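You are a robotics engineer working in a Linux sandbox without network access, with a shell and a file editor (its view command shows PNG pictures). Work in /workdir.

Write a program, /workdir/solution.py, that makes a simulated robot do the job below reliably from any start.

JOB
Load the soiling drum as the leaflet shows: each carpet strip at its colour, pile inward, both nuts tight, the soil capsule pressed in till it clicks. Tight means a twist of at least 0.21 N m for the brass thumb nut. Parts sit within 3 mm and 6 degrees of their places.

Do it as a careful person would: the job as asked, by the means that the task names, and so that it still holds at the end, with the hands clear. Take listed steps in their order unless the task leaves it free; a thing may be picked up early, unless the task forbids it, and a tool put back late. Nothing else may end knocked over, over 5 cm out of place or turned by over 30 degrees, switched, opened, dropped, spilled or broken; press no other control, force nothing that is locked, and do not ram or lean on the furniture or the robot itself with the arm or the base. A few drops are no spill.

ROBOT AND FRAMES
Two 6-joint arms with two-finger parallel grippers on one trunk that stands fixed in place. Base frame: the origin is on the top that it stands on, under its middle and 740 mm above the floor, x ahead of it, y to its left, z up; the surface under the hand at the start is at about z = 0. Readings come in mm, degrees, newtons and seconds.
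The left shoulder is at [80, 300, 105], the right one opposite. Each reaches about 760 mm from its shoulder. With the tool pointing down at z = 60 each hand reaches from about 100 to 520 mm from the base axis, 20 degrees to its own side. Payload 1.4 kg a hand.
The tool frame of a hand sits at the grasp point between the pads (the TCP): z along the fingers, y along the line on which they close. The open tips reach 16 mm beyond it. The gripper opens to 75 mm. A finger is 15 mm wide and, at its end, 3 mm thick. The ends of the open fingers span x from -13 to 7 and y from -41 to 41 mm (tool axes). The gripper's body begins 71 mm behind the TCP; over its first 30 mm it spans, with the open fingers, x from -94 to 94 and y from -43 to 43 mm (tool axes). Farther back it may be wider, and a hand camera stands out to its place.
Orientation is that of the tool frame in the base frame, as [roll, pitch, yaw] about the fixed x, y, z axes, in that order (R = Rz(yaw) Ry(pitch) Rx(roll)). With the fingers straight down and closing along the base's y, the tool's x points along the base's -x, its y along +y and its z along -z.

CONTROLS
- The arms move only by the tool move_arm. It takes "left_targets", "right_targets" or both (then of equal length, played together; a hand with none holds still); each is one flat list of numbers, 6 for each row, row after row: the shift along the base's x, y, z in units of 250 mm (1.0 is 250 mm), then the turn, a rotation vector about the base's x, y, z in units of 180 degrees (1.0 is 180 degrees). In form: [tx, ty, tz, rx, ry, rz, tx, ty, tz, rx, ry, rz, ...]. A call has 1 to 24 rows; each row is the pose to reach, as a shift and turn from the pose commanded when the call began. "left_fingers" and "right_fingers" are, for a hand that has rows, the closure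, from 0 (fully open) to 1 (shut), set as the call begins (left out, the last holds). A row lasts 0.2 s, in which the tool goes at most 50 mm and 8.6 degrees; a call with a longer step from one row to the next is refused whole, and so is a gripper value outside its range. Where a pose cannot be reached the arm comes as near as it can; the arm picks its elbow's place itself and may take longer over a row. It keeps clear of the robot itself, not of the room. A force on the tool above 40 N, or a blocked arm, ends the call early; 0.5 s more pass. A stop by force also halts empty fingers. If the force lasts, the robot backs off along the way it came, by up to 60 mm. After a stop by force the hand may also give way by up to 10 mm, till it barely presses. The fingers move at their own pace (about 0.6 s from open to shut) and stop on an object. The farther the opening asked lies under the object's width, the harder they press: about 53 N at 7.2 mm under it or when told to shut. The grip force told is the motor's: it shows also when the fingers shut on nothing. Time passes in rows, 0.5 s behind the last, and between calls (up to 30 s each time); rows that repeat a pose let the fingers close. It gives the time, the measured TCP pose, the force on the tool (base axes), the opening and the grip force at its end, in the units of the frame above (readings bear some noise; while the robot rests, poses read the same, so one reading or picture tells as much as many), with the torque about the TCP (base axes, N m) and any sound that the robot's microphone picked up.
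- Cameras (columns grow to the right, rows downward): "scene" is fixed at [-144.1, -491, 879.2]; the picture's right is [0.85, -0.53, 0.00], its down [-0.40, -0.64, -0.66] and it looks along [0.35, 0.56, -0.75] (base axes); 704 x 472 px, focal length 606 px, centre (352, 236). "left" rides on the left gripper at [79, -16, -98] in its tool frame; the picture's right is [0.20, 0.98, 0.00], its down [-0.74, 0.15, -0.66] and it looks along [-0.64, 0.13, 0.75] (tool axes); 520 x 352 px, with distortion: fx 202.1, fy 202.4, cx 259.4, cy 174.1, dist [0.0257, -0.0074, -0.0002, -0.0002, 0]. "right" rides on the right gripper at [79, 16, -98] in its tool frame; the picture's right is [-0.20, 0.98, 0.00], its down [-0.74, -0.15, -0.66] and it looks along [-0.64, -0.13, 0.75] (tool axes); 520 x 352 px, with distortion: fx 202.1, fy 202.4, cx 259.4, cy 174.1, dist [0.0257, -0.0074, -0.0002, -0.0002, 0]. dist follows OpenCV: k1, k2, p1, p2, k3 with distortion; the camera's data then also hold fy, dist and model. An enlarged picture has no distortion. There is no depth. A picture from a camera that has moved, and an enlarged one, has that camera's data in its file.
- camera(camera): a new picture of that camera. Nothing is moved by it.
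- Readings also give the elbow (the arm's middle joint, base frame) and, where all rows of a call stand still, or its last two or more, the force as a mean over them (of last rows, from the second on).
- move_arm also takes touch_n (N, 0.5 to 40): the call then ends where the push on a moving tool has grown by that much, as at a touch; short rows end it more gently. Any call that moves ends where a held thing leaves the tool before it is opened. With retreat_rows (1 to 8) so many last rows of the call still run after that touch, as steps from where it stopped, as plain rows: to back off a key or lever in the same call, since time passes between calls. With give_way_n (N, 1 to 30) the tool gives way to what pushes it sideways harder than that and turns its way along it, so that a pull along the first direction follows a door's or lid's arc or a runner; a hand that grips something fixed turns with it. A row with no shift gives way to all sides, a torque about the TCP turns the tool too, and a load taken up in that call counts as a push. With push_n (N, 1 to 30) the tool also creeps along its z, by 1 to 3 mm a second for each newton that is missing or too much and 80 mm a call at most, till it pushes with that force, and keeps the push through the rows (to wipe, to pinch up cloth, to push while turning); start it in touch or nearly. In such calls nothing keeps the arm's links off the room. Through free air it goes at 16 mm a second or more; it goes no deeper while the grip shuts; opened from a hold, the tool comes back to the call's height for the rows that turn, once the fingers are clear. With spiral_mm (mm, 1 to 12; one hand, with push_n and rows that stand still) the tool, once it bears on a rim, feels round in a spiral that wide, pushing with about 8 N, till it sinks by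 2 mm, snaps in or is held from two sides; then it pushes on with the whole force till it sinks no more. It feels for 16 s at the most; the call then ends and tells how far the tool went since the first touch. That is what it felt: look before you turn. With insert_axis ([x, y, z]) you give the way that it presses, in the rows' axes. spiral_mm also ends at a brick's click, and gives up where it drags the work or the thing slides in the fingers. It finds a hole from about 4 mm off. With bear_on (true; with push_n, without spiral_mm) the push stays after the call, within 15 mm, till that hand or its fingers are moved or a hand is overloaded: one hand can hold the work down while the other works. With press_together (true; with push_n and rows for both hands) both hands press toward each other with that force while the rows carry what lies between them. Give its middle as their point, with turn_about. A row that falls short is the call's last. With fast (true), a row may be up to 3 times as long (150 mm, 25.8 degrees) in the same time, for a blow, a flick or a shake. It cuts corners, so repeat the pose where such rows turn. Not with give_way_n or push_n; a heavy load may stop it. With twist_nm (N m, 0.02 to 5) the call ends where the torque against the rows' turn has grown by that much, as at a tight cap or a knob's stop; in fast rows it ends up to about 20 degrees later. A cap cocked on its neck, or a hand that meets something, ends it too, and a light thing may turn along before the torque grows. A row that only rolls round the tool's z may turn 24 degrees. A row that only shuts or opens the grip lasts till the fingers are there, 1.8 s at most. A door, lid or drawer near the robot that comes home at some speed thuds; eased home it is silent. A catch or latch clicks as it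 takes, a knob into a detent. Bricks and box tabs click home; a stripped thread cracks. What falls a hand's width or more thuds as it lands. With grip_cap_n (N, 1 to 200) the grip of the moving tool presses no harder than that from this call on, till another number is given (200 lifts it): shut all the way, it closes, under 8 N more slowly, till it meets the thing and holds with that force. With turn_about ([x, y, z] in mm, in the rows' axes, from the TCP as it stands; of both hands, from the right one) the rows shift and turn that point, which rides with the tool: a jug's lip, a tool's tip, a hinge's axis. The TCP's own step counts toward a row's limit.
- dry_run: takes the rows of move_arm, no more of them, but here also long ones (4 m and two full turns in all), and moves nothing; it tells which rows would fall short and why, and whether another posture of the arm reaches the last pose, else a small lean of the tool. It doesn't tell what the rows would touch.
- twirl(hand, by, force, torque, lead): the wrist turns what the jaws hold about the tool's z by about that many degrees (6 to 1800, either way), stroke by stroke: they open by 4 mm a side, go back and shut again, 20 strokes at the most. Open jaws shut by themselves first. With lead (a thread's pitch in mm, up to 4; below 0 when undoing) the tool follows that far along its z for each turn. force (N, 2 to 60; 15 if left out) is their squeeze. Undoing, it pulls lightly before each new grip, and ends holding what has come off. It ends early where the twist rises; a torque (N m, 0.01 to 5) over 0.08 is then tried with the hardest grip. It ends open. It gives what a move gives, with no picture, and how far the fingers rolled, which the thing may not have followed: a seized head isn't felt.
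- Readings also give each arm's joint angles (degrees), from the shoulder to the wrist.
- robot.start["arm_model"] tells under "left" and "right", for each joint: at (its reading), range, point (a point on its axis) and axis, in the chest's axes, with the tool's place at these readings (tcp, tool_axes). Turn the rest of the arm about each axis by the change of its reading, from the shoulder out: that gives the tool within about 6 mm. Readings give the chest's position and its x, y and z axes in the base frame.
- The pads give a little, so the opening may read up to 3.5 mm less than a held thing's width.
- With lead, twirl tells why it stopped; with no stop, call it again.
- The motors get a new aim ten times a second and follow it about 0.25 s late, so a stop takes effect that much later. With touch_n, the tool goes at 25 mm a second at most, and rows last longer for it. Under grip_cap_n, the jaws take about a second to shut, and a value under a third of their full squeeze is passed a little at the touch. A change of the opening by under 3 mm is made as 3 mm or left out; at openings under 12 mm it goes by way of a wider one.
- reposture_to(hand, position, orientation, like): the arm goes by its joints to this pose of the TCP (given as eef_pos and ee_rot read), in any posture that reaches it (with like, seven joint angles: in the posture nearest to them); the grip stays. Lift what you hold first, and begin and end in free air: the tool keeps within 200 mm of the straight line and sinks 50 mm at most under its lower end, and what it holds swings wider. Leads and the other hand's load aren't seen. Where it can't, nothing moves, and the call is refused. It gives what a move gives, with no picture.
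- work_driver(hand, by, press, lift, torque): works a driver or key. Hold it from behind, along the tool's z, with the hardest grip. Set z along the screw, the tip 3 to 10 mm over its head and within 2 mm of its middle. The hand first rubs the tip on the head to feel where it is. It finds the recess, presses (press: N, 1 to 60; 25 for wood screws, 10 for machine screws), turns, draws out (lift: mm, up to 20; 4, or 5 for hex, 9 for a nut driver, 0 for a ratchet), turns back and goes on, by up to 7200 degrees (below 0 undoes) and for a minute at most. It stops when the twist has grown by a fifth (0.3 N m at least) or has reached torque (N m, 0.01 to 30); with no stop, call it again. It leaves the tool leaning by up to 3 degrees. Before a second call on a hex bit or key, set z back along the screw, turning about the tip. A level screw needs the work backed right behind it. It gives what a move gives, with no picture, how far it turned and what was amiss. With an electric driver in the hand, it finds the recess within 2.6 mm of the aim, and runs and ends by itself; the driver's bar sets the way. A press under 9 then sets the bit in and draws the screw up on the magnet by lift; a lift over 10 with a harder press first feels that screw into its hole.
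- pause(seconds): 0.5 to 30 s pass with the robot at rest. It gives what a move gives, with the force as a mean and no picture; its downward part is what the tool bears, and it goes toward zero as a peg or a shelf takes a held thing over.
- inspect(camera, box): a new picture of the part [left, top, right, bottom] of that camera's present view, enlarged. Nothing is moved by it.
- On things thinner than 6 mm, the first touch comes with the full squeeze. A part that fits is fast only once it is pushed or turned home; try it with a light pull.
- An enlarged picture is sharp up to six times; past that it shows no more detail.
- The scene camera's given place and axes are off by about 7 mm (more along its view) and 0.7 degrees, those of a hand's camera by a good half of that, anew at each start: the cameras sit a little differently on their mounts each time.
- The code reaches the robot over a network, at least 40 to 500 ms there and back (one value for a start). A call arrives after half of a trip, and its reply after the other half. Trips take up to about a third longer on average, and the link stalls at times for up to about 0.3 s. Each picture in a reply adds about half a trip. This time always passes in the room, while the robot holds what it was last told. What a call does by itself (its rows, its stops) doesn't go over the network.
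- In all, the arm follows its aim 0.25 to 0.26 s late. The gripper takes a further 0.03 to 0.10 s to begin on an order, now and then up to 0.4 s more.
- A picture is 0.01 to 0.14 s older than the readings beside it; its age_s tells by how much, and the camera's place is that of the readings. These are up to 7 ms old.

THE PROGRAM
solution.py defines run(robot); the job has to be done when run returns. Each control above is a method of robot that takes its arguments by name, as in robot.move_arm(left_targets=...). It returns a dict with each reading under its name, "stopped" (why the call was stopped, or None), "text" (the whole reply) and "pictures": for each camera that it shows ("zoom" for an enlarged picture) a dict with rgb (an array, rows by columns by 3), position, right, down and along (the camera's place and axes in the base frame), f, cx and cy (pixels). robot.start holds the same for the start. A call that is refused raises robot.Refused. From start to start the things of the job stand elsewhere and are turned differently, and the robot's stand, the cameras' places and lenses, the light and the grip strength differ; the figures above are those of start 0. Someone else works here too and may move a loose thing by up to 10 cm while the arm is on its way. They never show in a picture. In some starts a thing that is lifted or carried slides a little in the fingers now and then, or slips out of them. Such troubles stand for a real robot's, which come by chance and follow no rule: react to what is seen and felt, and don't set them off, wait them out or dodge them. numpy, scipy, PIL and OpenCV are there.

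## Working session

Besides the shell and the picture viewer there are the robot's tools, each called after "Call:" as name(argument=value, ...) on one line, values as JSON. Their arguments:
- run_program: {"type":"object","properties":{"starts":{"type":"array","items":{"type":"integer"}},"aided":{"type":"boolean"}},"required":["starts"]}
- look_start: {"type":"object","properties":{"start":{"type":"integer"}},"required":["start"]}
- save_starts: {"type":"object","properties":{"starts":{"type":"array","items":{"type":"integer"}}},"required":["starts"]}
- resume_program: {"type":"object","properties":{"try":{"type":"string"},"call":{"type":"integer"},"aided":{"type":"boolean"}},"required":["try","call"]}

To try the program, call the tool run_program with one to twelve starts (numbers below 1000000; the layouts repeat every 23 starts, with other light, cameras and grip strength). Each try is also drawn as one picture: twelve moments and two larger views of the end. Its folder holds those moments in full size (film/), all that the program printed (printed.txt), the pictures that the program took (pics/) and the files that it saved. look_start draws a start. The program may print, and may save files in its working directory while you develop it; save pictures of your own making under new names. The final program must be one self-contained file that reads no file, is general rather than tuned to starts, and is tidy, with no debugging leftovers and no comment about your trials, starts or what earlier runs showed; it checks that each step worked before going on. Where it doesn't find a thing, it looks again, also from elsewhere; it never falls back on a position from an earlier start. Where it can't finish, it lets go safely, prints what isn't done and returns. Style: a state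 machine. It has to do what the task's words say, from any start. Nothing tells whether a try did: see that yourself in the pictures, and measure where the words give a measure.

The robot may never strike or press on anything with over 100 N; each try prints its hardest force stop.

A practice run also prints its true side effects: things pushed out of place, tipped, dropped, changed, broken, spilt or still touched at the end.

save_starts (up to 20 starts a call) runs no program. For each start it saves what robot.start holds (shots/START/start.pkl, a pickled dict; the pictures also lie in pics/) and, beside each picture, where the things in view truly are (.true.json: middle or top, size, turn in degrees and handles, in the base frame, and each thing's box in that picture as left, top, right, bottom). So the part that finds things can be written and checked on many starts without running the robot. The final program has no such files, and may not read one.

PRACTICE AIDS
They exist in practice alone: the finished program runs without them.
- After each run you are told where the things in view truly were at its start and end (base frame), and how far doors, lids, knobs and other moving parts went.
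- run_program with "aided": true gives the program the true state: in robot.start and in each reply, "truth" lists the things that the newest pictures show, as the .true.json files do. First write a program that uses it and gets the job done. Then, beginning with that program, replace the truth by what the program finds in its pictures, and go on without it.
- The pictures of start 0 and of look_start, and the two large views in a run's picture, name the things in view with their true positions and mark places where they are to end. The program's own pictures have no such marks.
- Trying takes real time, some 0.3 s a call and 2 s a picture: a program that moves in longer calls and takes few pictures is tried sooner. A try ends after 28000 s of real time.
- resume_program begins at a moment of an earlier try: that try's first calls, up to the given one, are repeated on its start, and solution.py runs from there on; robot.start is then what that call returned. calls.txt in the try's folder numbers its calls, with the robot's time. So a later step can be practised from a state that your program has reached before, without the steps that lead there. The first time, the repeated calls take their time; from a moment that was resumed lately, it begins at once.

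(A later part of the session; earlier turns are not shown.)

Call:
run_program(starts=[100,101,102,103,104,105,106,107])

```text
start 100: the program ran to its end; ended at 999 s after 611 calls; force stops 0; side effects: none; picture: runs/026_start100/film.png
truly, at the start (base frame, mm): cream carpet strip middle [312.0, 285.0, 48.0], turned -90.0 degrees; red carpet strip middle [312.0, 375.0, 48.0], turned -90.0 degrees; cream carpet strip middle [358.0, 285.0, 48.0], turned -90.0 degrees; red carpet strip middle [358.0, 375.0, 48.0], turned -90.0 degrees; cream carpet strip middle [404.0, 285.0, 48.0], turned -90.0 degrees; red carpet strip middle [404.0, 375.0, 48.0], turned -90.0 degrees; studded tumbler middle [129.0, -173.0, 19.0], turned -121.0 degrees; orange seal ring middle [281.0, 562.0, 8.0], turned -90.0 degrees; clear drum lid middle [371.0, -161.0, 17.0], turned -93.0 degrees; brass thumb nut middle [203.0, -82.0, 10.0], turned -66.0 degrees; brass thumb nut middle [114.0, -51.0, 10.0], turned -65.0 degrees; soil capsule middle [240.0, 440.0, 34.0], turned -90.0 degrees; notebook middle [575.0, -370.0, 7.0], turned -86.0 degrees; soiling drum middle [295.0, 110.0, 61.0], turned -90.0 degrees; leaflet middle [588.0, 110.0, 133.0], turned -90.0 degrees
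truly, at the end (base frame, mm): cream carpet strip middle [269.0, 66.0, 49.0], turned 150.0 degrees; red carpet strip middle [244.0, 110.0, 49.0], turned 90.0 degrees; cream carpet strip middle [269.0, 154.0, 49.0], turned 30.0 degrees; red carpet strip middle [321.0, 66.0, 49.0], turned -150.0 degrees; cream carpet strip middle [346.0, 110.0, 49.0], turned -90.0 degrees; red carpet strip middle [321.0, 154.0, 49.0], turned -30.0 degrees; studded tumbler middle [295.0, 110.0, 25.0], turned -91.0 degrees; orange seal ring middle [294.0, 110.0, 86.0], turned -176.0 degrees; clear drum lid middle [296.0, 109.0, 111.0], turned -90.0 degrees; brass thumb nut middle [295.0, 23.0, 112.0], turned -32.0 degrees; brass thumb nut middle [295.0, 197.0, 112.0], turned -73.0 degrees; soil capsule middle [295.0, 109.0, 118.0], turned -167.0 degrees; soiling drum middle [295.0, 110.0, 61.0], turned -90.0 degrees; notebook middle [575.0, -370.0, 7.0], turned -86.0 degrees; leaflet middle [588.0, 110.0, 133.0], turned -90.0 degrees
thumb nut 1, check: the drum is not seen clearly
soil capsule, check: the drum is not seen clearly
real 1987 s cpu 34 s calls 611 robot 999 s

start 101: the program ran to its end; ended at 365 s after 221 calls; force stops 0; side effects: none; picture: runs/026_start101/film.png
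truly, at the start (base frame, mm): cream carpet strip middle [312.0, 285.0, 48.0], turned -90.0 degrees; red carpet strip middle [312.0, 375.0, 48.0], turned -90.0 degrees; cream carpet strip middle [358.0, 285.0, 48.0], turned -90.0 degrees; red carpet strip middle [358.0, 375.0, 48.0], turned -90.0 degrees; cream carpet strip middle [404.0, 285.0, 48.0], turned -90.0 degrees; red carpet strip middle [404.0, 375.0, 48.0], turned -90.0 degrees; studded tumbler middle [84.0, -112.0, 19.0], turned -71.0 degrees; orange seal ring middle [386.0, 530.0, 8.0], turned -91.0 degrees; clear drum lid middle [369.0, -138.0, 17.0], turned -93.0 degrees; brass thumb nut middle [140.0, 25.0, 10.0], turned -106.0 degrees; brass thumb nut middle [121.0, -41.0, 10.0], turned -110.0 degrees; notebook middle [575.0, -370.0, 7.0], turned -86.0 degrees; soiling drum middle [295.0, 110.0, 61.0], turned -90.0 degrees; leaflet middle [588.0, 110.0, 133.0], turned -90.0 degrees
truly, at the end (base frame, mm): cream carpet strip middle [312.0, 285.0, 48.0], turned -90.0 degrees; red carpet strip middle [312.0, 375.0, 48.0], turned -90.0 degrees; cream carpet strip middle [358.0, 285.0, 48.0], turned -90.0 degrees; red carpet strip middle [358.0, 375.0, 48.0], turned -90.0 degrees; cream carpet strip middle [404.0, 285.0, 48.0], turned -90.0 degrees; red carpet strip middle [404.0, 375.0, 48.0], turned -90.0 degrees; studded tumbler middle [84.0, -112.0, 19.0], turned -71.0 degrees; orange seal ring middle [386.0, 530.0, 8.0], turned -91.0 degrees; clear drum lid middle [369.0, -138.0, 17.0], turned -93.0 degrees; brass thumb nut middle [140.0, 25.0, 10.0], turned -106.0 degrees; brass thumb nut middle [121.0, -41.0, 10.0], turned -110.0 degrees; soil capsule middle [240.0, 440.0, 34.0], turned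 -90.0 degrees; soiling drum middle [295.0, 110.0, 61.0], turned -90.0 degrees; notebook middle [575.0, -370.0, 7.0], turned -86.0 degrees
bench, survey: the drum is not seen clearly
bench, survey: the drum is not seen clearly
bench, survey: the drum is not seen clearly
bench, survey: the drum is not seen clearly
bench, survey: the drum is not seen clearly
bench, survey: the drum is not seen clearly
bench, survey: the drum is not seen clearly
Not done: the whole job
real 626 s cpu 25 s calls 221 robot 365 s

start 102: the program ran to its end; ended at 569 s after 420 calls; force stops 0; side effects: none; picture: runs/026_start102/film.png
truly, at the start (base frame, mm): cream carpet strip middle [312.0, 285.0, 48.0], turned -90.0 degrees; red carpet strip middle [312.0, 375.0, 48.0], turned -90.0 degrees; cream carpet strip middle [358.0, 285.0, 48.0], turned -90.0 degrees; red carpet strip middle [358.0, 375.0, 48.0], turned -90.0 degrees; cream carpet strip middle [404.0, 285.0, 48.0], turned -90.0 degrees; red carpet strip middle [404.0, 375.0, 48.0], turned -90.0 degrees; studded tumbler middle [115.0, -108.0, 19.0], turned -79.0 degrees; orange seal ring middle [376.0, 513.0, 8.0], turned -94.0 degrees; clear drum lid middle [365.0, -140.0, 17.0], turned -90.0 degrees; brass thumb nut middle [192.0, -60.0, 10.0], turned -55.0 degrees; brass thumb nut middle [206.0, -115.0, 10.0], turned -90.0 degrees; soil capsule middle [240.0, 440.0, 34.0], turned -90.0 degrees; notebook middle [575.0, -370.0, 7.0], turned -86.0 degrees; soiling drum middle [295.0, 110.0, 61.0], turned -90.0 degrees; leaflet middle [585.0, 107.0, 133.0], turned -89.0 degrees
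truly, at the end (base frame, mm): cream carpet strip middle [269.0, 66.0, 49.0], turned 150.0 degrees; red carpet strip middle [244.0, 109.0, 49.0], turned 90.0 degrees; cream carpet strip middle [269.0, 154.0, 49.0], turned 30.0 degrees; red carpet strip middle [321.0, 66.0, 49.0], turned -150.0 degrees; cream carpet strip middle [346.0, 110.0, 49.0], turned -90.0 degrees; red carpet strip middle [321.0, 154.0, 49.0], turned -30.0 degrees; studded tumbler middle [295.0, 108.0, 25.0], turned 26.0 degrees; orange seal ring middle [295.0, 110.0, 86.0], turned 131.0 degrees; clear drum lid middle [295.0, 109.0, 111.0], turned -90.0 degrees; brass thumb nut middle [295.0, 197.0, 118.0], turned -40.0 degrees; brass thumb nut middle [206.0, -115.0, 10.0], turned -90.0 degrees; soil capsule middle [240.0, 440.0, 34.0], turned -90.0 degrees; soiling drum middle [295.0, 110.0, 61.0], turned -90.0 degrees; notebook middle [575.0, -370.0, 7.0], turned -86.0 degrees; leaflet middle [585.0, 107.0, 133.0], turned -89.0 degrees
seal ring, pick: it is no longer where it was
thumb nut 1, check: the drum is not seen clearly
thumb nut 1, check: the drum is not seen clearly
thumb nut 1, check: the drum is not seen clearly
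thumb nut 1, check: the drum is not seen clearly
thumb nut 1, check: the drum is not seen clearly
thumb nut 1, check: the drum is not seen clearly
thumb nut 1, check: the drum is not seen clearly
Not done: thumb nut 1, thumb nut 2, soil capsule
real 1148 s cpu 34 s calls 420 robot 570 s

start 103: the program ran to its end; ended at 988 s after 636 calls; force stops 0; side effects: none; picture: runs/026_start103/film.png
truly, at the start (base frame, mm): cream carpet strip middle [312.0, 285.0, 48.0], turned -90.0 degrees; red carpet strip middle [312.0, 375.0, 48.0], turned -90.0 degrees; cream carpet strip middle [358.0, 285.0, 48.0], turned -90.0 degrees; red carpet strip middle [358.0, 375.0, 48.0], turned -90.0 degrees; cream carpet strip middle [404.0, 285.0, 48.0], turned -90.0 degrees; red carpet strip middle [404.0, 375.0, 48.0], turned -90.0 degrees; studded tumbler middle [213.0, -250.0, 19.0], turned -82.0 degrees; orange seal ring middle [301.0, 572.0, 8.0], turned -69.0 degrees; clear drum lid middle [365.0, -140.0, 17.0], turned -90.0 degrees; brass thumb nut middle [168.0, -65.0, 10.0], turned -77.0 degrees; brass thumb nut middle [109.0, -127.0, 10.0], turned -85.0 degrees; soil capsule middle [240.0, 440.0, 34.0], turned -90.0 degrees; leaflet middle [566.0, 196.0, 133.0], turned -89.0 degrees; notebook middle [575.0, -370.0, 7.0], turned -86.0 degrees; soiling drum middle [295.0, 110.0, 61.0], turned -90.0 degrees
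truly, at the end (base frame, mm): cream carpet strip middle [269.0, 66.0, 49.0], turned 150.0 degrees; red carpet strip middle [243.0, 110.0, 49.0], turned 90.0 degrees; cream carpet strip middle [269.0, 154.0, 49.0], turned 30.0 degrees; red carpet strip middle [320.0, 66.0, 49.0], turned -150.0 degrees; cream carpet strip middle [346.0, 110.0, 49.0], turned -90.0 degrees; red carpet strip middle [321.0, 155.0, 49.0], turned -30.0 degrees; studded tumbler middle [296.0, 110.0, 25.0], turned -90.0 degrees; orange seal ring middle [295.0, 111.0, 86.0], turned -152.0 degrees; clear drum lid middle [294.0, 109.0, 111.0], turned -90.0 degrees; brass thumb nut middle [295.0, 23.0, 112.0], turned -46.0 degrees; soil capsule middle [294.0, 109.0, 119.0], turned -165.0 degrees; soiling drum middle [295.0, 110.0, 61.0], turned -90.0 degrees; leaflet middle [566.0, 196.0, 133.0], turned -89.0 degrees; notebook middle [575.0, -370.0, 7.0], turned -86.0 degrees
soil capsule, check: the drum is not seen clearly
soil capsule, check: it is not in its place
soil capsule, find: it is not found
real 2103 s cpu 38 s calls 636 robot 988 s

start 104: the program ran to its end; ended at 1244 s after 676 calls; force stops 0; side effects: none; picture: runs/026_start104/film.png
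truly, at the start (base frame, mm): cream carpet strip middle [312.0, 285.0, 48.0], turned -90.0 degrees; red carpet strip middle [312.0, 375.0, 48.0], turned -90.0 degrees; cream carpet strip middle [358.0, 285.0, 48.0], turned -90.0 degrees; red carpet strip middle [358.0, 375.0, 48.0], turned -90.0 degrees; cream carpet strip middle [404.0, 285.0, 48.0], turned -90.0 degrees; red carpet strip middle [404.0, 375.0, 48.0], turned -90.0 degrees; orange seal ring middle [420.0, 546.0, 8.0], turned -67.0 degrees; clear drum lid middle [371.0, -156.0, 17.0], turned -89.0 degrees; brass thumb nut middle [179.0, -65.0, 10.0], turned -74.0 degrees; brass thumb nut middle [87.0, -115.0, 10.0], turned -57.0 degrees; soil capsule middle [240.0, 440.0, 34.0], turned -90.0 degrees; notebook middle [575.0, -370.0, 7.0], turned -86.0 degrees; soiling drum middle [295.0, 110.0, 61.0], turned -90.0 degrees; leaflet middle [588.0, 110.0, 133.0], turned -90.0 degrees
truly, at the end (base frame, mm): cream carpet strip middle [269.0, 66.0, 49.0], turned 150.0 degrees; red carpet strip middle [244.0, 111.0, 49.0], turned 90.0 degrees; cream carpet strip middle [269.0, 154.0, 49.0], turned 30.0 degrees; red carpet strip middle [320.0, 65.0, 49.0], turned -150.0 degrees; cream carpet strip middle [346.0, 110.0, 49.0], turned -90.0 degrees; red carpet strip middle [320.0, 155.0, 49.0], turned -30.0 degrees; studded tumbler middle [296.0, 106.0, 25.0], turned 30.0 degrees; orange seal ring middle [295.0, 111.0, 86.0], turned -139.0 degrees; clear drum lid middle [294.0, 110.0, 111.0], turned -90.0 degrees; brass thumb nut middle [295.0, 23.0, 112.0], turned -44.0 degrees; brass thumb nut middle [295.0, 197.0, 112.0], turned -71.0 degrees; soil capsule middle [294.0, 110.0, 118.0], turned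 -169.0 degrees; soiling drum middle [295.0, 110.0, 61.0], turned -90.0 degrees; notebook middle [575.0, -370.0, 7.0], turned -86.0 degrees; leaflet middle [588.0, 110.0, 133.0], turned -90.0 degrees
thumb nut 2, secure: it does not get tight
real 2582 s cpu 32 s calls 676 robot 1244 s

start 105: the program ran to its end; ended at 984 s after 585 calls; force stops 0; side effects: none; picture: runs/026_start105/film.png
truly, at the start (base frame, mm): cream carpet strip middle [312.0, 285.0, 48.0], turned -90.0 degrees; red carpet strip middle [312.0, 375.0, 48.0], turned -90.0 degrees; cream carpet strip middle [358.0, 285.0, 48.0], turned -90.0 degrees; red carpet strip middle [358.0, 375.0, 48.0], turned -90.0 degrees; cream carpet strip middle [404.0, 285.0, 48.0], turned -90.0 degrees; red carpet strip middle [404.0, 375.0, 48.0], turned -90.0 degrees; studded tumbler middle [128.0, -149.0, 19.0], turned -94.0 degrees; orange seal ring middle [293.0, 562.0, 8.0], turned -88.0 degrees; clear drum lid middle [365.0, -140.0, 17.0], turned -90.0 degrees; brass thumb nut middle [146.0, 29.0, 10.0], turned -86.0 degrees; brass thumb nut middle [208.0, -58.0, 10.0], turned -92.0 degrees; leaflet middle [552.0, 200.0, 133.0], turned -83.0 degrees; notebook middle [575.0, -370.0, 7.0], turned -86.0 degrees; soiling drum middle [295.0, 110.0, 61.0], turned -90.0 degrees
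truly, at the end (base frame, mm): cream carpet strip middle [269.0, 66.0, 49.0], turned 150.0 degrees; red carpet strip middle [244.0, 110.0, 49.0], turned 90.0 degrees; cream carpet strip middle [269.0, 154.0, 49.0], turned 30.0 degrees; red carpet strip middle [321.0, 66.0, 49.0], turned -150.0 degrees; cream carpet strip middle [346.0, 110.0, 49.0], turned -90.0 degrees; red carpet strip middle [321.0, 154.0, 49.0], turned -30.0 degrees; studded tumbler middle [295.0, 109.0, 25.0], turned 30.0 degrees; orange seal ring middle [294.0, 110.0, 86.0], turned -171.0 degrees; clear drum lid middle [296.0, 109.0, 111.0], turned -90.0 degrees; brass thumb nut middle [146.0, 29.0, 10.0], turned -86.0 degrees; brass thumb nut middle [295.0, 197.0, 112.0], turned -117.0 degrees; soil capsule middle [240.0, 440.0, 34.0], turned -90.0 degrees; soiling drum middle [295.0, 110.0, 61.0], turned -90.0 degrees; notebook middle [575.0, -370.0, 7.0], turned -86.0 degrees; leaflet middle [552.0, 200.0, 133.0], turned -83.0 degrees
thumb nut 2, find: it is not found
thumb nut 2, find: it is not found
thumb nut 2, find: it is not found
thumb nut 2, find: it is not found
thumb nut 2, find: it is not found
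thumb nut 2, find: it is not found
thumb nut 2, find: it is not found
Not done: thumb nut 2, soil capsule
real 1782 s cpu 25 s calls 585 robot 984 s

start 106: the program ran to its end; ended at 431 s after 221 calls; force stops 0; side effects: none; picture: runs/026_start106/film.png
truly, at the start (base frame, mm): cream carpet strip middle [312.0, 285.0, 48.0], turned -90.0 degrees; red carpet strip middle [312.0, 375.0, 48.0], turned -90.0 degrees; cream carpet strip middle [358.0, 285.0, 48.0], turned -90.0 degrees; red carpet strip middle [358.0, 375.0, 48.0], turned -90.0 degrees; cream carpet strip middle [404.0, 285.0, 48.0], turned -90.0 degrees; red carpet strip middle [404.0, 375.0, 48.0], turned -90.0 degrees; studded tumbler middle [163.0, -220.0, 19.0], turned -116.0 degrees; orange seal ring middle [362.0, 510.0, 8.0], turned -94.0 degrees; clear drum lid middle [376.0, -156.0, 17.0], turned -90.0 degrees; brass thumb nut middle [89.0, 2.0, 10.0], turned -67.0 degrees; brass thumb nut middle [228.0, -72.0, 10.0], turned -125.0 degrees; soil capsule middle [240.0, 440.0, 34.0], turned -90.0 degrees; leaflet middle [592.0, 180.0, 133.0], turned -90.0 degrees; notebook middle [575.0, -370.0, 7.0], turned -86.0 degrees; soiling drum middle [295.0, 110.0, 61.0], turned -90.0 degrees
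truly, at the end (base frame, mm): cream carpet strip middle [312.0, 285.0, 48.0], turned -90.0 degrees; red carpet strip middle [312.0, 375.0, 48.0], turned -90.0 degrees; cream carpet strip middle [358.0, 285.0, 48.0], turned -90.0 degrees; red carpet strip middle [358.0, 375.0, 48.0], turned -90.0 degrees; cream carpet strip middle [404.0, 285.0, 48.0], turned -90.0 degrees; red carpet strip middle [404.0, 375.0, 48.0], turned -90.0 degrees; studded tumbler middle [163.0, -220.0, 19.0], turned -116.0 degrees; orange seal ring middle [362.0, 510.0, 8.0], turned -94.0 degrees; clear drum lid middle [376.0, -156.0, 17.0], turned -90.0 degrees; brass thumb nut middle [89.0, 2.0, 10.0], turned -67.0 degrees; brass thumb nut middle [228.0, -72.0, 10.0], turned -125.0 degrees; soil capsule middle [240.0, 440.0, 34.0], turned -90.0 degrees; soiling drum middle [295.0, 110.0, 61.0], turned -90.0 degrees; leaflet middle [592.0, 180.0, 133.0], turned -90.0 degrees; notebook middle [575.0, -370.0, 7.0], turned -86.0 degrees
bench, survey: the drum is not seen clearly
bench, survey: the drum is not seen clearly
bench, survey: the drum is not seen clearly
bench, survey: the drum is not seen clearly
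bench, survey: the drum is not seen clearly
bench, survey: the drum is not seen clearly
bench, survey: the drum is not seen clearly
Not done: the whole job
real 658 s cpu 36 s calls 221 robot 431 s

start 107: the program ran to its end; ended at 431 s after 316 calls; force stops 0; side effects: none; picture: runs/026_start107/film.png
truly, at the start (base frame, mm): cream carpet strip middle [312.0, 285.0, 48.0], turned -90.0 degrees; red carpet strip middle [312.0, 375.0, 48.0], turned -90.0 degrees; cream carpet strip middle [358.0, 285.0, 48.0], turned -90.0 degrees; red carpet strip middle [358.0, 375.0, 48.0], turned -90.0 degrees; cream carpet strip middle [404.0, 285.0, 48.0], turned -90.0 degrees; red carpet strip middle [404.0, 375.0, 48.0], turned -90.0 degrees; studded tumbler middle [138.0, -210.0, 19.0], turned -88.0 degrees; orange seal ring middle [393.0, 552.0, 8.0], turned -96.0 degrees; clear drum lid middle [375.0, -149.0, 17.0], turned -92.0 degrees; brass thumb nut middle [129.0, -18.0, 10.0], turned -54.0 degrees; brass thumb nut middle [232.0, -174.0, 10.0], turned -112.0 degrees; soil capsule middle [240.0, 440.0, 34.0], turned -90.0 degrees; notebook middle [575.0, -370.0, 7.0], turned -86.0 degrees; soiling drum middle [295.0, 110.0, 61.0], turned -90.0 degrees; leaflet middle [591.0, 135.0, 133.0], turned -90.0 degrees
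truly, at the end (base frame, mm): cream carpet strip middle [269.0, 66.0, 49.0], turned 150.0 degrees; red carpet strip middle [244.0, 111.0, 49.0], turned 90.0 degrees; cream carpet strip middle [269.0, 154.0, 49.0], turned 30.0 degrees; red carpet strip middle [321.0, 65.0, 49.0], turned -150.0 degrees; cream carpet strip middle [346.0, 110.0, 49.0], turned -90.0 degrees; red carpet strip middle [320.0, 155.0, 49.0], turned -30.0 degrees; studded tumbler middle [138.0, -210.0, 19.0], turned -88.0 degrees; orange seal ring middle [393.0, 552.0, 8.0], turned -96.0 degrees; clear drum lid middle [375.0, -149.0, 17.0], turned -92.0 degrees; brass thumb nut middle [129.0, -18.0, 10.0], turned -54.0 degrees; brass thumb nut middle [232.0, -174.0, 10.0], turned -112.0 degrees; soil capsule middle [240.0, 440.0, 34.0], turned -90.0 degrees; soiling drum middle [295.0, 110.0, 61.0], turned -90.0 degrees; notebook middle [575.0, -370.0, 7.0], turned -86.0 degrees
tumbler, pick: the fingers met something
tumbler, pick: the fingers met something
tumbler, pick: the fingers met something
tumbler, pick: the fingers met something
tumbler, pick: the fingers met something
tumbler, pick: the fingers met something
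tumbler, pick: the fingers met something
Not done: tumbler, seal ring, lid, thumb nut 1, thumb nut 2, soil capsule
real 773 s cpu 20 s calls 316 robot 431 s
```

```bash
cd /workdir; for s in 101 106; do grep -v '] stopped' runs/026_start$s/dbg.txt | cut -c1-130 | head -28; done; echo; grep -v '] stopped' runs/026_start107/dbg.txt | cut -c1-150 | awk '/find tumbler/{f=1} f' | head -14;  grep 'stopped' runs/026_start107/dbg.txt | tail -3 | cut -c1-250
```

```text
  [0 0s] == wake 
  [9 14s] fingers left [-4.83  0.73  1.51  0.24 -0.89 -0.49] 0.9230769230769231
  [16 25s] fingers right [ 5.97 -0.8  -6.28  0.37 -0.3  -0.3 ] 0.9423076923076923
  [18 29s] == survey 
  [20 32s] found [294.22  81.24  15.01  -4.73  -1.74   0.13]
  [22 34s] drum left [ 3.58  0.92  7.18 -4.64 -2.06  0.18] 219 1.0 0.17
  [24 38s] drum left [-3.29 -1.26 -0.69  0.04 -0.22 -0.15] 200 0.99 0.15
  [26 42s] drum left [-1.54  0.62 -2.84 -0.05  0.23 -0.05] 143 0.98 0.3
  [28 44s] drum left [ 0.03  0.28  0.97  0.2   0.08 -0.05] 206 0.97 0.16
  [30 47s] drum left [-0.36  0.19  0.45  0.1  -0.08 -0.04] 201 0.84 0.18
  [30 47s] [ -0.01  -0.28   1.55   2.96   1.42  -0.41  15.77 -29.1    3.51   0.73  -0.14   0.01   0.31  -0.13  -0.03  -0.03  -0.05
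  [30 47s] studs [99, 16, 12]
  [33 54s] drum right [-2.33 40.44 22.57 -0.39  0.04 -2.92] 68 0.39 0.69
  [34 54s] drum right [-2.34 39.86 22.4  -0.64  0.06 -3.04] 71 0.4 0.64
bench, survey: the drum is not seen clearly
  [34 54s] == recover 
  [34 54s] == wake 
  [40 66s] fingers left [-0.06  0.02  0.15  0.01 -0.16 -0.05] 0.9519230769230769
  [47 77s] fingers right [ 0.03  0.03 -0.16  0.01 -0.05 -0.02] 0.9326923076923077
  [49 81s] == survey 
  [51 84s] found [295.45  80.61   0.97   0.22  -0.08   0.13]
  [53 86s] drum left [-1.29  1.27  0.01  0.19  0.1   0.11] 207 0.99 0.15
  [55 89s] drum left [ 0.8  -0.   -0.11  0.   -0.28 -0.18] 194 0.98 0.16
  [57 93s] drum left [-1.38 -0.53  0.25 -0.26  0.39  0.16] 146 0.98 0.27
  [59 95s] drum left [ 0.38 -0.18  0.2  -0.02 -0.1  -0.05] 207 0.97 0.16
  [61 98s] drum left [-0.5   0.54 -0.27  0.3   0.02 -0.01] 200 0.83 0.18
  [61 98s] [ -0.01  -0.28   1.55   2.96   1.42  -0.41  15.77 -29.1    3.51   0.73  -0.14   0.01   0.31  -0.13  -0.03  -0.03  -0.05
  [61 98s] studs [96, 13, 6]
  [0 0s] == wake 
  [9 15s] fingers left [ 4.85 -0.45  0.4  -0.09 -0.09  0.08] 0.9519230769230769
  [16 28s] fingers right [ 0.29 -3.9  -7.35  0.05 -0.35  0.23] 0.9615384615384616
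  [18 33s] == survey 
  [20 36s] found [290.73 119.06  -5.3    0.31   2.39   0.84]
  [22 39s] drum left [-0.8  -2.12 -0.33  0.1   2.49  0.13] 186 0.98 0.21
  [24 44s] drum left [ 0.55  0.31  0.72  0.03 -0.21 -0.25] 169 0.99 0.19
  [26 48s] drum left [-0.49 -1.44  1.65 -0.07  0.04  0.08] 130 0.98 0.46
  [28 51s] drum left [-0.13  0.42 -0.81  0.18 -0.1   0.08] 185 0.95 0.18
  [30 55s] drum left [ 0.12 -0.22  0.19 -0.01  0.01 -0.12] 192 0.8 0.19
  [30 55s] [ -0.52   0.11  -0.51  -0.9    0.21  -0.72 -12.92   5.37  -4.65   0.56  -0.8    0.19  -0.07  -0.05   0.01  -0.12  -0.12
  [30 55s] studs [90, 12, 12]
  [33 62s] drum right [  6.81 -45.02 -16.76  -2.26   1.51   0.66] 73 0.3 0.39
  [34 62s] drum right [  5.72 -44.55 -15.64  -1.71   2.01   0.62] 77 0.32 0.38
bench, survey: the drum is not seen clearly
  [34 62s] == recover 
  [34 62s] == wake 
  [40 77s] fingers left [ 0.06 -0.02 -0.18  0.02  0.02  0.04] 0.9711538461538461
  [47 90s] fingers right [ 0.   -0.02 -0.06  0.06 -0.05  0.05] 0.9615384615384616
  [49 95s] == survey 
  [51 98s] found [291.07 119.12   0.01  -0.1   -0.11   0.98]
  [53 102s] drum left [-0.15 -0.38 -0.    0.06  0.06 -0.17] 182 0.95 0.16
  [55 105s] drum left [ 0.1   0.18 -0.23  0.02 -0.01  0.15] 168 0.98 0.19
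  [57 109s] drum left [-0.59 -0.15  0.35  0.05  0.05 -0.14] 128 0.97 0.47
  [59 112s] drum left [ 1.01  0.32 -0.2  -0.04 -0.19  0.08] 182 0.93 0.18
  [61 116s] drum left [-0.54  0.03  0.03  0.04  0.15 -0.01] 191 0.8 0.2
  [61 116s] [ -0.52   0.11  -0.51  -0.9    0.21  -0.72 -12.92   5.37  -4.65   0.56  -0.8    0.19  -0.07  -0.05   0.01  -0.12  -0.1
  [61 116s] studs [101, 14, 9]

  [201 295s] == find tumbler
  [205 300s] fit tumbler [ 125.28 -221.83   -1.63   -0.05    0.15   13.78] [ 0.2  -1.63 -1.63] 50 0.86
  [205 300s] == pick tumbler
   [208] left hand out of reach, approached as far as the arm can: row 4 (row 4: the arm would meet the other arm; short by 8.0 mm and 1.0 degrees)
  [209 307s] fit tumbler [ 124.57 -219.99    0.66    0.04    0.06   14.37] [-0.25  1.96  0.66] 55 0.98
   [210] left hand out of reach, approached as far as the arm can: row 1 (row 1: the arm would meet the other arm; short by 13.0 mm and 1.0 degrees)
  [211 308s] fit tumbler [ 124.31 -219.84    0.63    0.14    0.18   14.34] [-0.22  0.21  0.63] 54 0.96
   [212] left hand out of reach, approached as far as the arm can: row 1 (row 1: the arm would meet the other arm; short by 12.0 mm and 1.0 degrees)
   [213] left hand out of reach, approached as far as the arm can: row 1 (row 1: the arm would meet the other arm; short by 13.0 mm and 1.0 degrees)
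   [214] left hand out of reach, approached as far as the arm can: row 1 (row 1: the arm would meet the other arm; short by 5.0 mm and 0.0 degrees)
tumbler, pick: the fingers met something
  [214 310s] == recover tumbler
  [216 313s] == find tumbler
  [221 318s] fit tumbler [ 125.9  -221.65   -1.06   -0.11    0.14   14.05] [ 0.2  -1.36 -1.06] 53 0.85
   [169] stopped: stopped in row 5 (left hand): the force on the tool changed by as much as was asked; the commanded pose now lies on the row's line, as far along as the tool got
   [169] stopped in row 5 (left hand): the force on the tool changed by as much as was asked; the commanded pose now lies on the row's line, as far along as the tool got
```

```bash
cd /workdir && grep -v '] stopped' runs/026_start100/dbg.txt | cut -c1-150 | awk '/find lid/{f=1} f' | head -150
```

```text
  [273 412s] == find lid
  [278 420s] fit lid [ 367.45 -164.37    0.36   -0.28    0.36   -2.36] [-4.38 -1.32  0.36] 212 0.91 1.0
  [278 420s] == pick lid
  [282 426s] fit lid [ 367.54 -164.44   -1.04   -0.3     0.63   -2.53] [ 0.09 -0.07 -1.4 ] 164 0.85 1.0
  [284 428s] fit lid [ 367.44 -163.33   -1.32   -0.41    0.63   -2.62] [-0.15  1.11 -0.28] 156 0.77 1.0
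  [290 436s] take lid 35.4 [-0.99 -0.66 -1.47 -0.07  0.17 -0.02]
  [291 437s] == place lid
  [292 437s] held right [ 1.52  0.86  0.9  -0.22  0.19  0.26] 0.72 [0.32 0.33] 35.4
  [292 437s]    at [  63.09 -276.04    7.11   -1.29    2.68   -2.65]
  [295 443s] drum left [-0.4   0.76 -0.3   0.28  0.12 -0.04] 150 0.74 0.27
  [298 449s] held left [-1.6   1.83 -1.32 -0.34 -0.42 -0.23] 0.68 [0.35 0.3 ] 35.4
  [298 449s]    at [  0.77   3.95 136.6   -1.34  -0.62  -0.12]
  [302 453s] held left [ 0.66 -0.61  0.01 -0.02  0.02  0.  ] 0.68 [0.36 0.31] 35.4
  [302 453s]    at [  1.15  -1.89 127.59   0.09  -0.23  -0.11]
  [302 453s] holes [ 0.99 -1.89  5.46  1.3  -1.89  5.73]
  [305 457s] held left [ 0.27 -0.    0.35  0.07  0.01 -0.15] 0.69 [0.35 0.3 ] 35.4
  [305 457s]    at [  0.62  -0.3  129.11   0.33  -0.02  -0.07]
  [305 457s] holes [ 0.51 -0.29  6.62  0.73 -0.3   7.6 ]
  [307 460s] held left [-0.48 -0.03  0.02 -0.04  0.05  0.15] 0.65 [0.36 0.31] 35.4
  [307 460s]    at [  0.18  -0.42 122.31   0.79  -0.12   0.06]
  [307 460s] lag [-0.3  1.   0.6] [ 0.28 -0.41 -0.88  0.09 -0.43  1.51]
  [309 467s] held left [-0.27 -0.18 -0.14 -0.39  0.48  0.29] 0.64 [0.39 0.32] 35.4
  [309 467s]    at [ -0.56  -0.16 112.93   0.21   0.73   0.5 ]
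  [309 467s] lag [-0.6 -0.8 -4.4] [ 0.2  -0.15 -9.4  -1.32 -0.16 -8.74]
  [310 471s] lag 2.06465249112928 [ 1.3  2.4 -0.3] [ -0.23   0.24 -27.99  -0.61   0.24 -27.87]
  [312 474s] == check lid
  [314 479s] drum left [ 0.15 -0.02 -0.16  0.01 -0.05 -0.09] 137 0.68 0.31
  [314 479s] check [-0.12 -0.13 -0.11  0.04 -0.17  0.  ] 0.7857142857142857
  [314 479s] == secure lid
  [314 479s] == find thumb nut 1
  [318 483s] fit thumb nut 1 [112.56 -54.83   0.57  -0.01  -0.01  -1.31] [-0.05  4.12  0.57] 64 0.7
  [318 483s] == pick thumb nut 1
  [322 489s] fit thumb nut 1 [111.78 -52.92   0.73  -0.08   0.05  -1.29] [-0.83  1.89  0.73] 75 0.82
  [324 491s] fit thumb nut 1 [112.3  -52.3    1.36   0.23   0.22  -1.29] [0.5  0.63 1.36] 79 0.86
  [327 496s] take thumb nut 1 25.2 [-0.58 -0.58  0.59  0.03  0.13 -0.06]
  [328 497s] == place thumb nut 1
  [331 502s] drum left [-0.48 -0.22  0.02  0.2   0.06 -0.23] 133 0.52 0.26
  [332 502s] held [-0.11  1.37 -0.25  1.98 -0.74 -0.  ] 0.71 0.463434681096088 25.2
  [336 507s] aim [ 0.02  0.11 -1.21  0.38  0.28 -0.02]
  [338 510s] held up [-1.23  0.75  1.84 -0.03 -0.49 -0.03] [-0.7 -0.1 -0.6]
  [339 516s] stirred [-0.85  1.43 -2.21  0.39  0.41  0.18] [ 0.4  0.5 -0.8]
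  [341 518s] held [ 0.08  0.01  0.02  0.07 -0.24 -0.  ] 0.68 0.49500627157992605 25.2
  [341 518s] now [ -1.14   1.31 113.8    0.66   0.23  25.57]
  [343 521s] == check thumb nut 1
  [347 526s] drum left [ 0.42  0.56 -0.15  0.01 -0.1   0.32] 100 0.39 0.24
  [348 526s] drum left [ 0.14  0.8  -0.02  0.13  0.11  0.11] 113 0.43 0.33
thumb nut 1, check: the drum is not seen clearly
  [348 526s] == recover thumb nut 1
  [350 530s] == check thumb nut 1
  [353 532s] drum left [ 0.73  0.78 -0.46  0.1  -0.2   0.55] 111 0.43 0.25
  [354 532s] drum left [ 0.64  0.64 -0.4  -0.   -0.07  0.31] 120 0.45 0.32
  [355 532s] nut [  0.02   0.24 107.46  -0.39   0.43   0.  ] 0.64
  [355 532s] == secure thumb nut 1
  [360 542s] hold [-0.88  0.   -1.1   0.17  0.27 -0.09] 0.3194224759442115
  [363 550s] stroke 219.29727890411664 [  0.21   0.69 124.76] [-0.05, 0.09, 0.03]
  [366 556s] hold [-0.93  0.07 -0.11  0.15 -0.08 -0.1 ] 0.16841401761135885
  [369 563s] stroke 219.5979237452578 [  0.23   0.82 124.27] [-0.08, 0.03, 0.04]
  [372 569s] hold [-0.3   0.53 -0.89  0.34 -0.09  0.17] 0.3479816630214436
  [374 575s] stroke 219.50036065978475 [  0.24   0.31 124.85] [-0.05, -0.04, 0.04]
  [377 581s] hold [-0.62 -0.14  0.4   0.16 -0.03 -0.  ] 0.16208820115695835
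  [379 587s] stroke 219.69813089487394 [  0.03   0.48 126.06] [-0.02, -0.04, 0.05]
  [383 594s] hold [ 0.35  0.08  0.67 -0.33  0.17  0.21] 0.3714966146874033
  [385 600s] stroke 219.69531908263377 [  0.5    0.69 126.05] [0.0, 0.07, 0.07]
  [389 607s] hold [-0.38  0.03 -0.18  0.15  0.14  0.29] 0.2079687227613448
  [391 613s] stroke 219.798671203465 [ -0.01   0.05 125.44] [-0.04, 0.0, 0.02]
  [395 620s] hold [-0.01  0.42  0.12  0.03 -0.3  -0.05] 0.30615691371685305
  [397 626s] stroke 219.19746995470723 [  0.07   0.49 125.45] [-0.1, -0.05, 0.04]
  [401 633s] hold [-0.09  0.24  0.01  0.04  0.03  0.39] 0.04877987055101871
  [403 639s] stroke 219.2987924415151 [  0.69   0.69 125.39] [0.06, 0.03, 0.05]
  [406 645s] hold [-0.18  0.86  0.01 -0.05 -0.    0.1 ] 0.04570437153906087
  [408 651s] stroke 219.49689555609444 [ -0.03   0.2  125.45] [0.0, 0.05, -0.02]
  [410 656s] hold [ 0.08 -0.32  0.08 -0.2   0.55 -0.31] 0.5847285959233222
  [412 663s] stroke 204.80924261928476 [ -0.74  -1.   125.13] [-0.07, -0.04, -0.09]
  [415 669s] hold [-0.64  0.25 -0.11 -0.12  0.4  -0.01] 0.4129038387165587
  [419 678s] hold [-0.24  0.18 -0.9  -0.34 -0.08 -0.3 ] 0.3533212682542797
  [424 685s] nut [ -0.05  -0.65 102.97  -0.67  -0.07   0.  ] 0.67
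  [424 685s] == find thumb nut 2
  [428 691s] fit thumb nut 2 [200.44 -82.39   0.86  -0.2   -0.12   0.02] [-1.75  6.13  0.86] 74 0.8
  [428 691s] == pick thumb nut 2
  [432 698s] fit thumb nut 2 [200.57 -83.72   1.57  -0.15  -0.02  -0.58] [ 0.13 -1.33  1.57] 77 0.84
  [434 700s] fit thumb nut 2 [201.23 -83.48   0.8    0.14   0.18  -0.56] [0.66 0.24 0.8 ] 77 0.84
  [439 707s] take thumb nut 2 26.7 [-0.51 -0.22 -0.92 -0.17  0.05 -0.07]
  [440 708s] == place thumb nut 2
  [443 713s] drum left [-0.85 -0.17  0.45 -0.01  0.66 -0.26] 123 0.59 0.21
  [444 713s] held [-0.44  0.61  1.15  1.41  0.57 -0.  ] 0.71 0.49813822942789754 26.7
  [448 718s] aim [-0.27  0.44  0.23 -0.2  -0.24 -0.06]
  [451 722s] held [ 0.11 -0.34 -0.21 -0.4   0.03 -0.  ] 0.67 0.5332585882325733 26.7
  [451 722s] now [ -0.23   0.38 111.56   0.14   0.14  49.62]
  [453 725s] == check thumb nut 2
  [457 729s] drum left [-0.3   0.35 -0.6  -0.    0.24  0.14] 92 0.48 0.19
  [458 729s] nut [ -0.38  -0.23 107.95   0.65  -1.09  -0.  ] 0.65
  [458 729s] == secure thumb nut 2
  [464 738s] hold [ 0.12 -0.06  0.67 -0.09 -0.15  0.12] 0.17492048426935325
  [467 746s] stroke 219.9807014971637 [ -0.8   -0.25 125.6 ] [-0.01, 0.01, 0.05]
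  [470 752s] hold [ 0.25 -0.13 -0.53 -0.12 -0.01 -0.09] 0.12164331392510597
  [473 759s] stroke 220.07450096683363 [ -0.91  -0.27 124.91] [0.12, 0.06, 0.03]
  [477 766s] hold [ 0.33 -0.61 -0.13 -0.27 -0.06  0.35] 0.27888684825442406
  [479 773s] stroke 219.3747870321397 [ -0.22   0.02 127.48] [-0.13, -0.02, 0.0]
  [482 778s] hold [ 0.36  0.64 -0.21  0.14  0.07  0.11] 0.15425163206180362
  [484 785s] stroke 219.9767240027644 [ -0.79  -0.26 126.09] [0.04, 0.02, 0.07]
  [488 792s] hold [ 0.69  1.18  1.16  0.06 -0.05  0.28] 0.0759232676480659
  [490 798s] stroke 219.58132499613896 [ -1.38  -0.37 125.94] [-0.06, 0.03, 0.02]
  [494 805s] hold [ 1.    0.41  0.19 -0.26  0.18  0.19] 0.31338246865470043
  [496 812s] stroke 219.2830672579583 [ -1.58  -0.78 125.93] [-0.07, 0.0, 0.05]
  [499 818s] hold [ 0.1  -0.17  0.98 -0.01 -0.19  0.02] 0.19003560995216467
  [501 824s] stroke 219.5768005924723 [ -0.72  -0.26 126.9 ] [0.02, -0.02, 0.02]
  [505 831s] hold [ 1.11  0.62  0.19 -0.2   0.27 -0.02] 0.33252524004006784
  [507 838s] stroke 219.88048012962008 [ -1.27  -0.76 125.37] [0.03, -0.04, 0.05]
  [510 844s] hold [-0.76  0.4  -0.05 -0.02  0.38  0.17] 0.3839046545350207
  [512 851s] stroke 219.8702614949491 [  0.03  -0.15 125.72] [0.03, 0.06, 0.04]
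  [515 856s] hold [ 0.15 -0.08 -0.44 -0.24  0.39  0.27] 0.46458712550825804
  [517 863s] stroke 136.60151187778362 [  0.8   -2.53 125.64] [-0.05, 0.02, -0.08]
  [521 870s] hold [-0.04 -1.03  1.01 -0.19 -0.11 -0.04] 0.21919628017825182
  [527 881s] hold [-0.46 -0.75  0.15 -0.13 -0.01  0.03] 0.12612880236546858
  [532 887s] nut [ -0.39  -0.12 100.86   0.2   -0.54  -0.  ] 0.64
  [535 893s] drum left [-0.07  0.68 -0.27  0.26 -0.   -0.03] 114 0.44 0.24
  [536 893s] drum left [-0.32  1.69  0.14  0.9   0.22  0.02] 123 0.46 0.31
  [537 893s] nut [-0.1   0.14 99.66 -1.38  0.25 -0.  ] 0.66
  [537 893s] RECHECK True
  [541 902s] hold [-0.22 -0.82 -0.76  0.29  0.28 -0.43] 0.39949955416572697
  [545 908s] hold [ 0.96 -0.5  -0.36  0.28  0.34  0.03] 0.43639521309221757
  [547 911s] True
  [549 914s] == find soil capsule
  [555 923s] fit soil capsule [236.94 437.1   63.95   0.01   0.01   0.  ] [ 0.01 -0.73 -0.05] 52 0.96
  [555 923s] == pick soil capsule
  [559 929s] fit soil capsule [237.93 437.7   64.53   0.06   0.06  -0.  ] [0.99 0.6  0.53] 52 0.96
  [561 931s] fit soil capsule [237.35 437.78  65.27   0.11  -0.02  -0.19] [-0.58  0.07  1.27] 54 1.0
  [566 938s] take soil capsule 25.5 [-0.17  0.06 -0.77  0.08  0.02 -0.15]
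  [568 940s] == place soil capsule
  [571 945s] drum left [-1.16  1.54 -0.44  0.95  0.89 -0.17] 88 0.41 0.29
  [572 945s] drum left [-1.88  1.15  0.02  0.77  1.16  0.23] 101 0.47 0.42
  [573 945s] bore [-0.24 -0.12  0.    0.   -0.   -0.  ] 0.5416666666666666
  [574 945s] held [ 0.    0.18  0.08  1.35 -1.68 -0.  ] 0.72 0.517375093231914 25.5
  [578 952s] aim [-1.14 -0.72 -0.8  -0.05  0.43 -0.13]
  [580 956s] in [  0.76  -0.69 171.45   0.06  -1.39 -77.55] [ 1.  -1.4  2.1]
  [582 959s] == check soil capsule
  [585 962s] drum left [ 0.31 -0.26 -0.59  0.25 -0.18 -0.66] 81 0.38 0.29
  [586 962s] drum left [ 0.3  -0.45 -0.6   0.19 -0.25 -0.17] 97 0.45 0.33
soil capsule, check: the drum is not seen clearly
  [586 962s] == recover soil capsule
  [588 966s] == check soil capsule
  [591 969s] drum left [ 0.3  -0.12 -0.8   0.15 -0.08 -0.59] 87 0.4 0.29
  [592 969s] drum left [ 0.47 -0.01 -0.66  0.28 -0.23 -0.09] 102 0.47 0.34
  [593 969s] capsule [  0.22   0.43 174.11  -0.59  -1.13   0.  ] 0.94
  [593 969s] == secure soil capsule
  [597 979s] [ -3.54   1.75 171.5 ] [ 1.6 -0.1  7.2] 7.7601547609370884
  [598 980s] [ -2.94   1.28 166.22] [-0.1  0.   8.6] 7.760620126492956
  [599 982s] [ -2.9    1.27 165.98] [-1.3  0.8 12. ] 8.75416533863391
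  [600 983s] [ -2.9    1.14 165.42] [-0.1  0.6 11.7] 9.450938894985756
  [601 985s] [ -3.22   0.64 164.87] [-1.   0.5 14.9] 10.245212948580175
```

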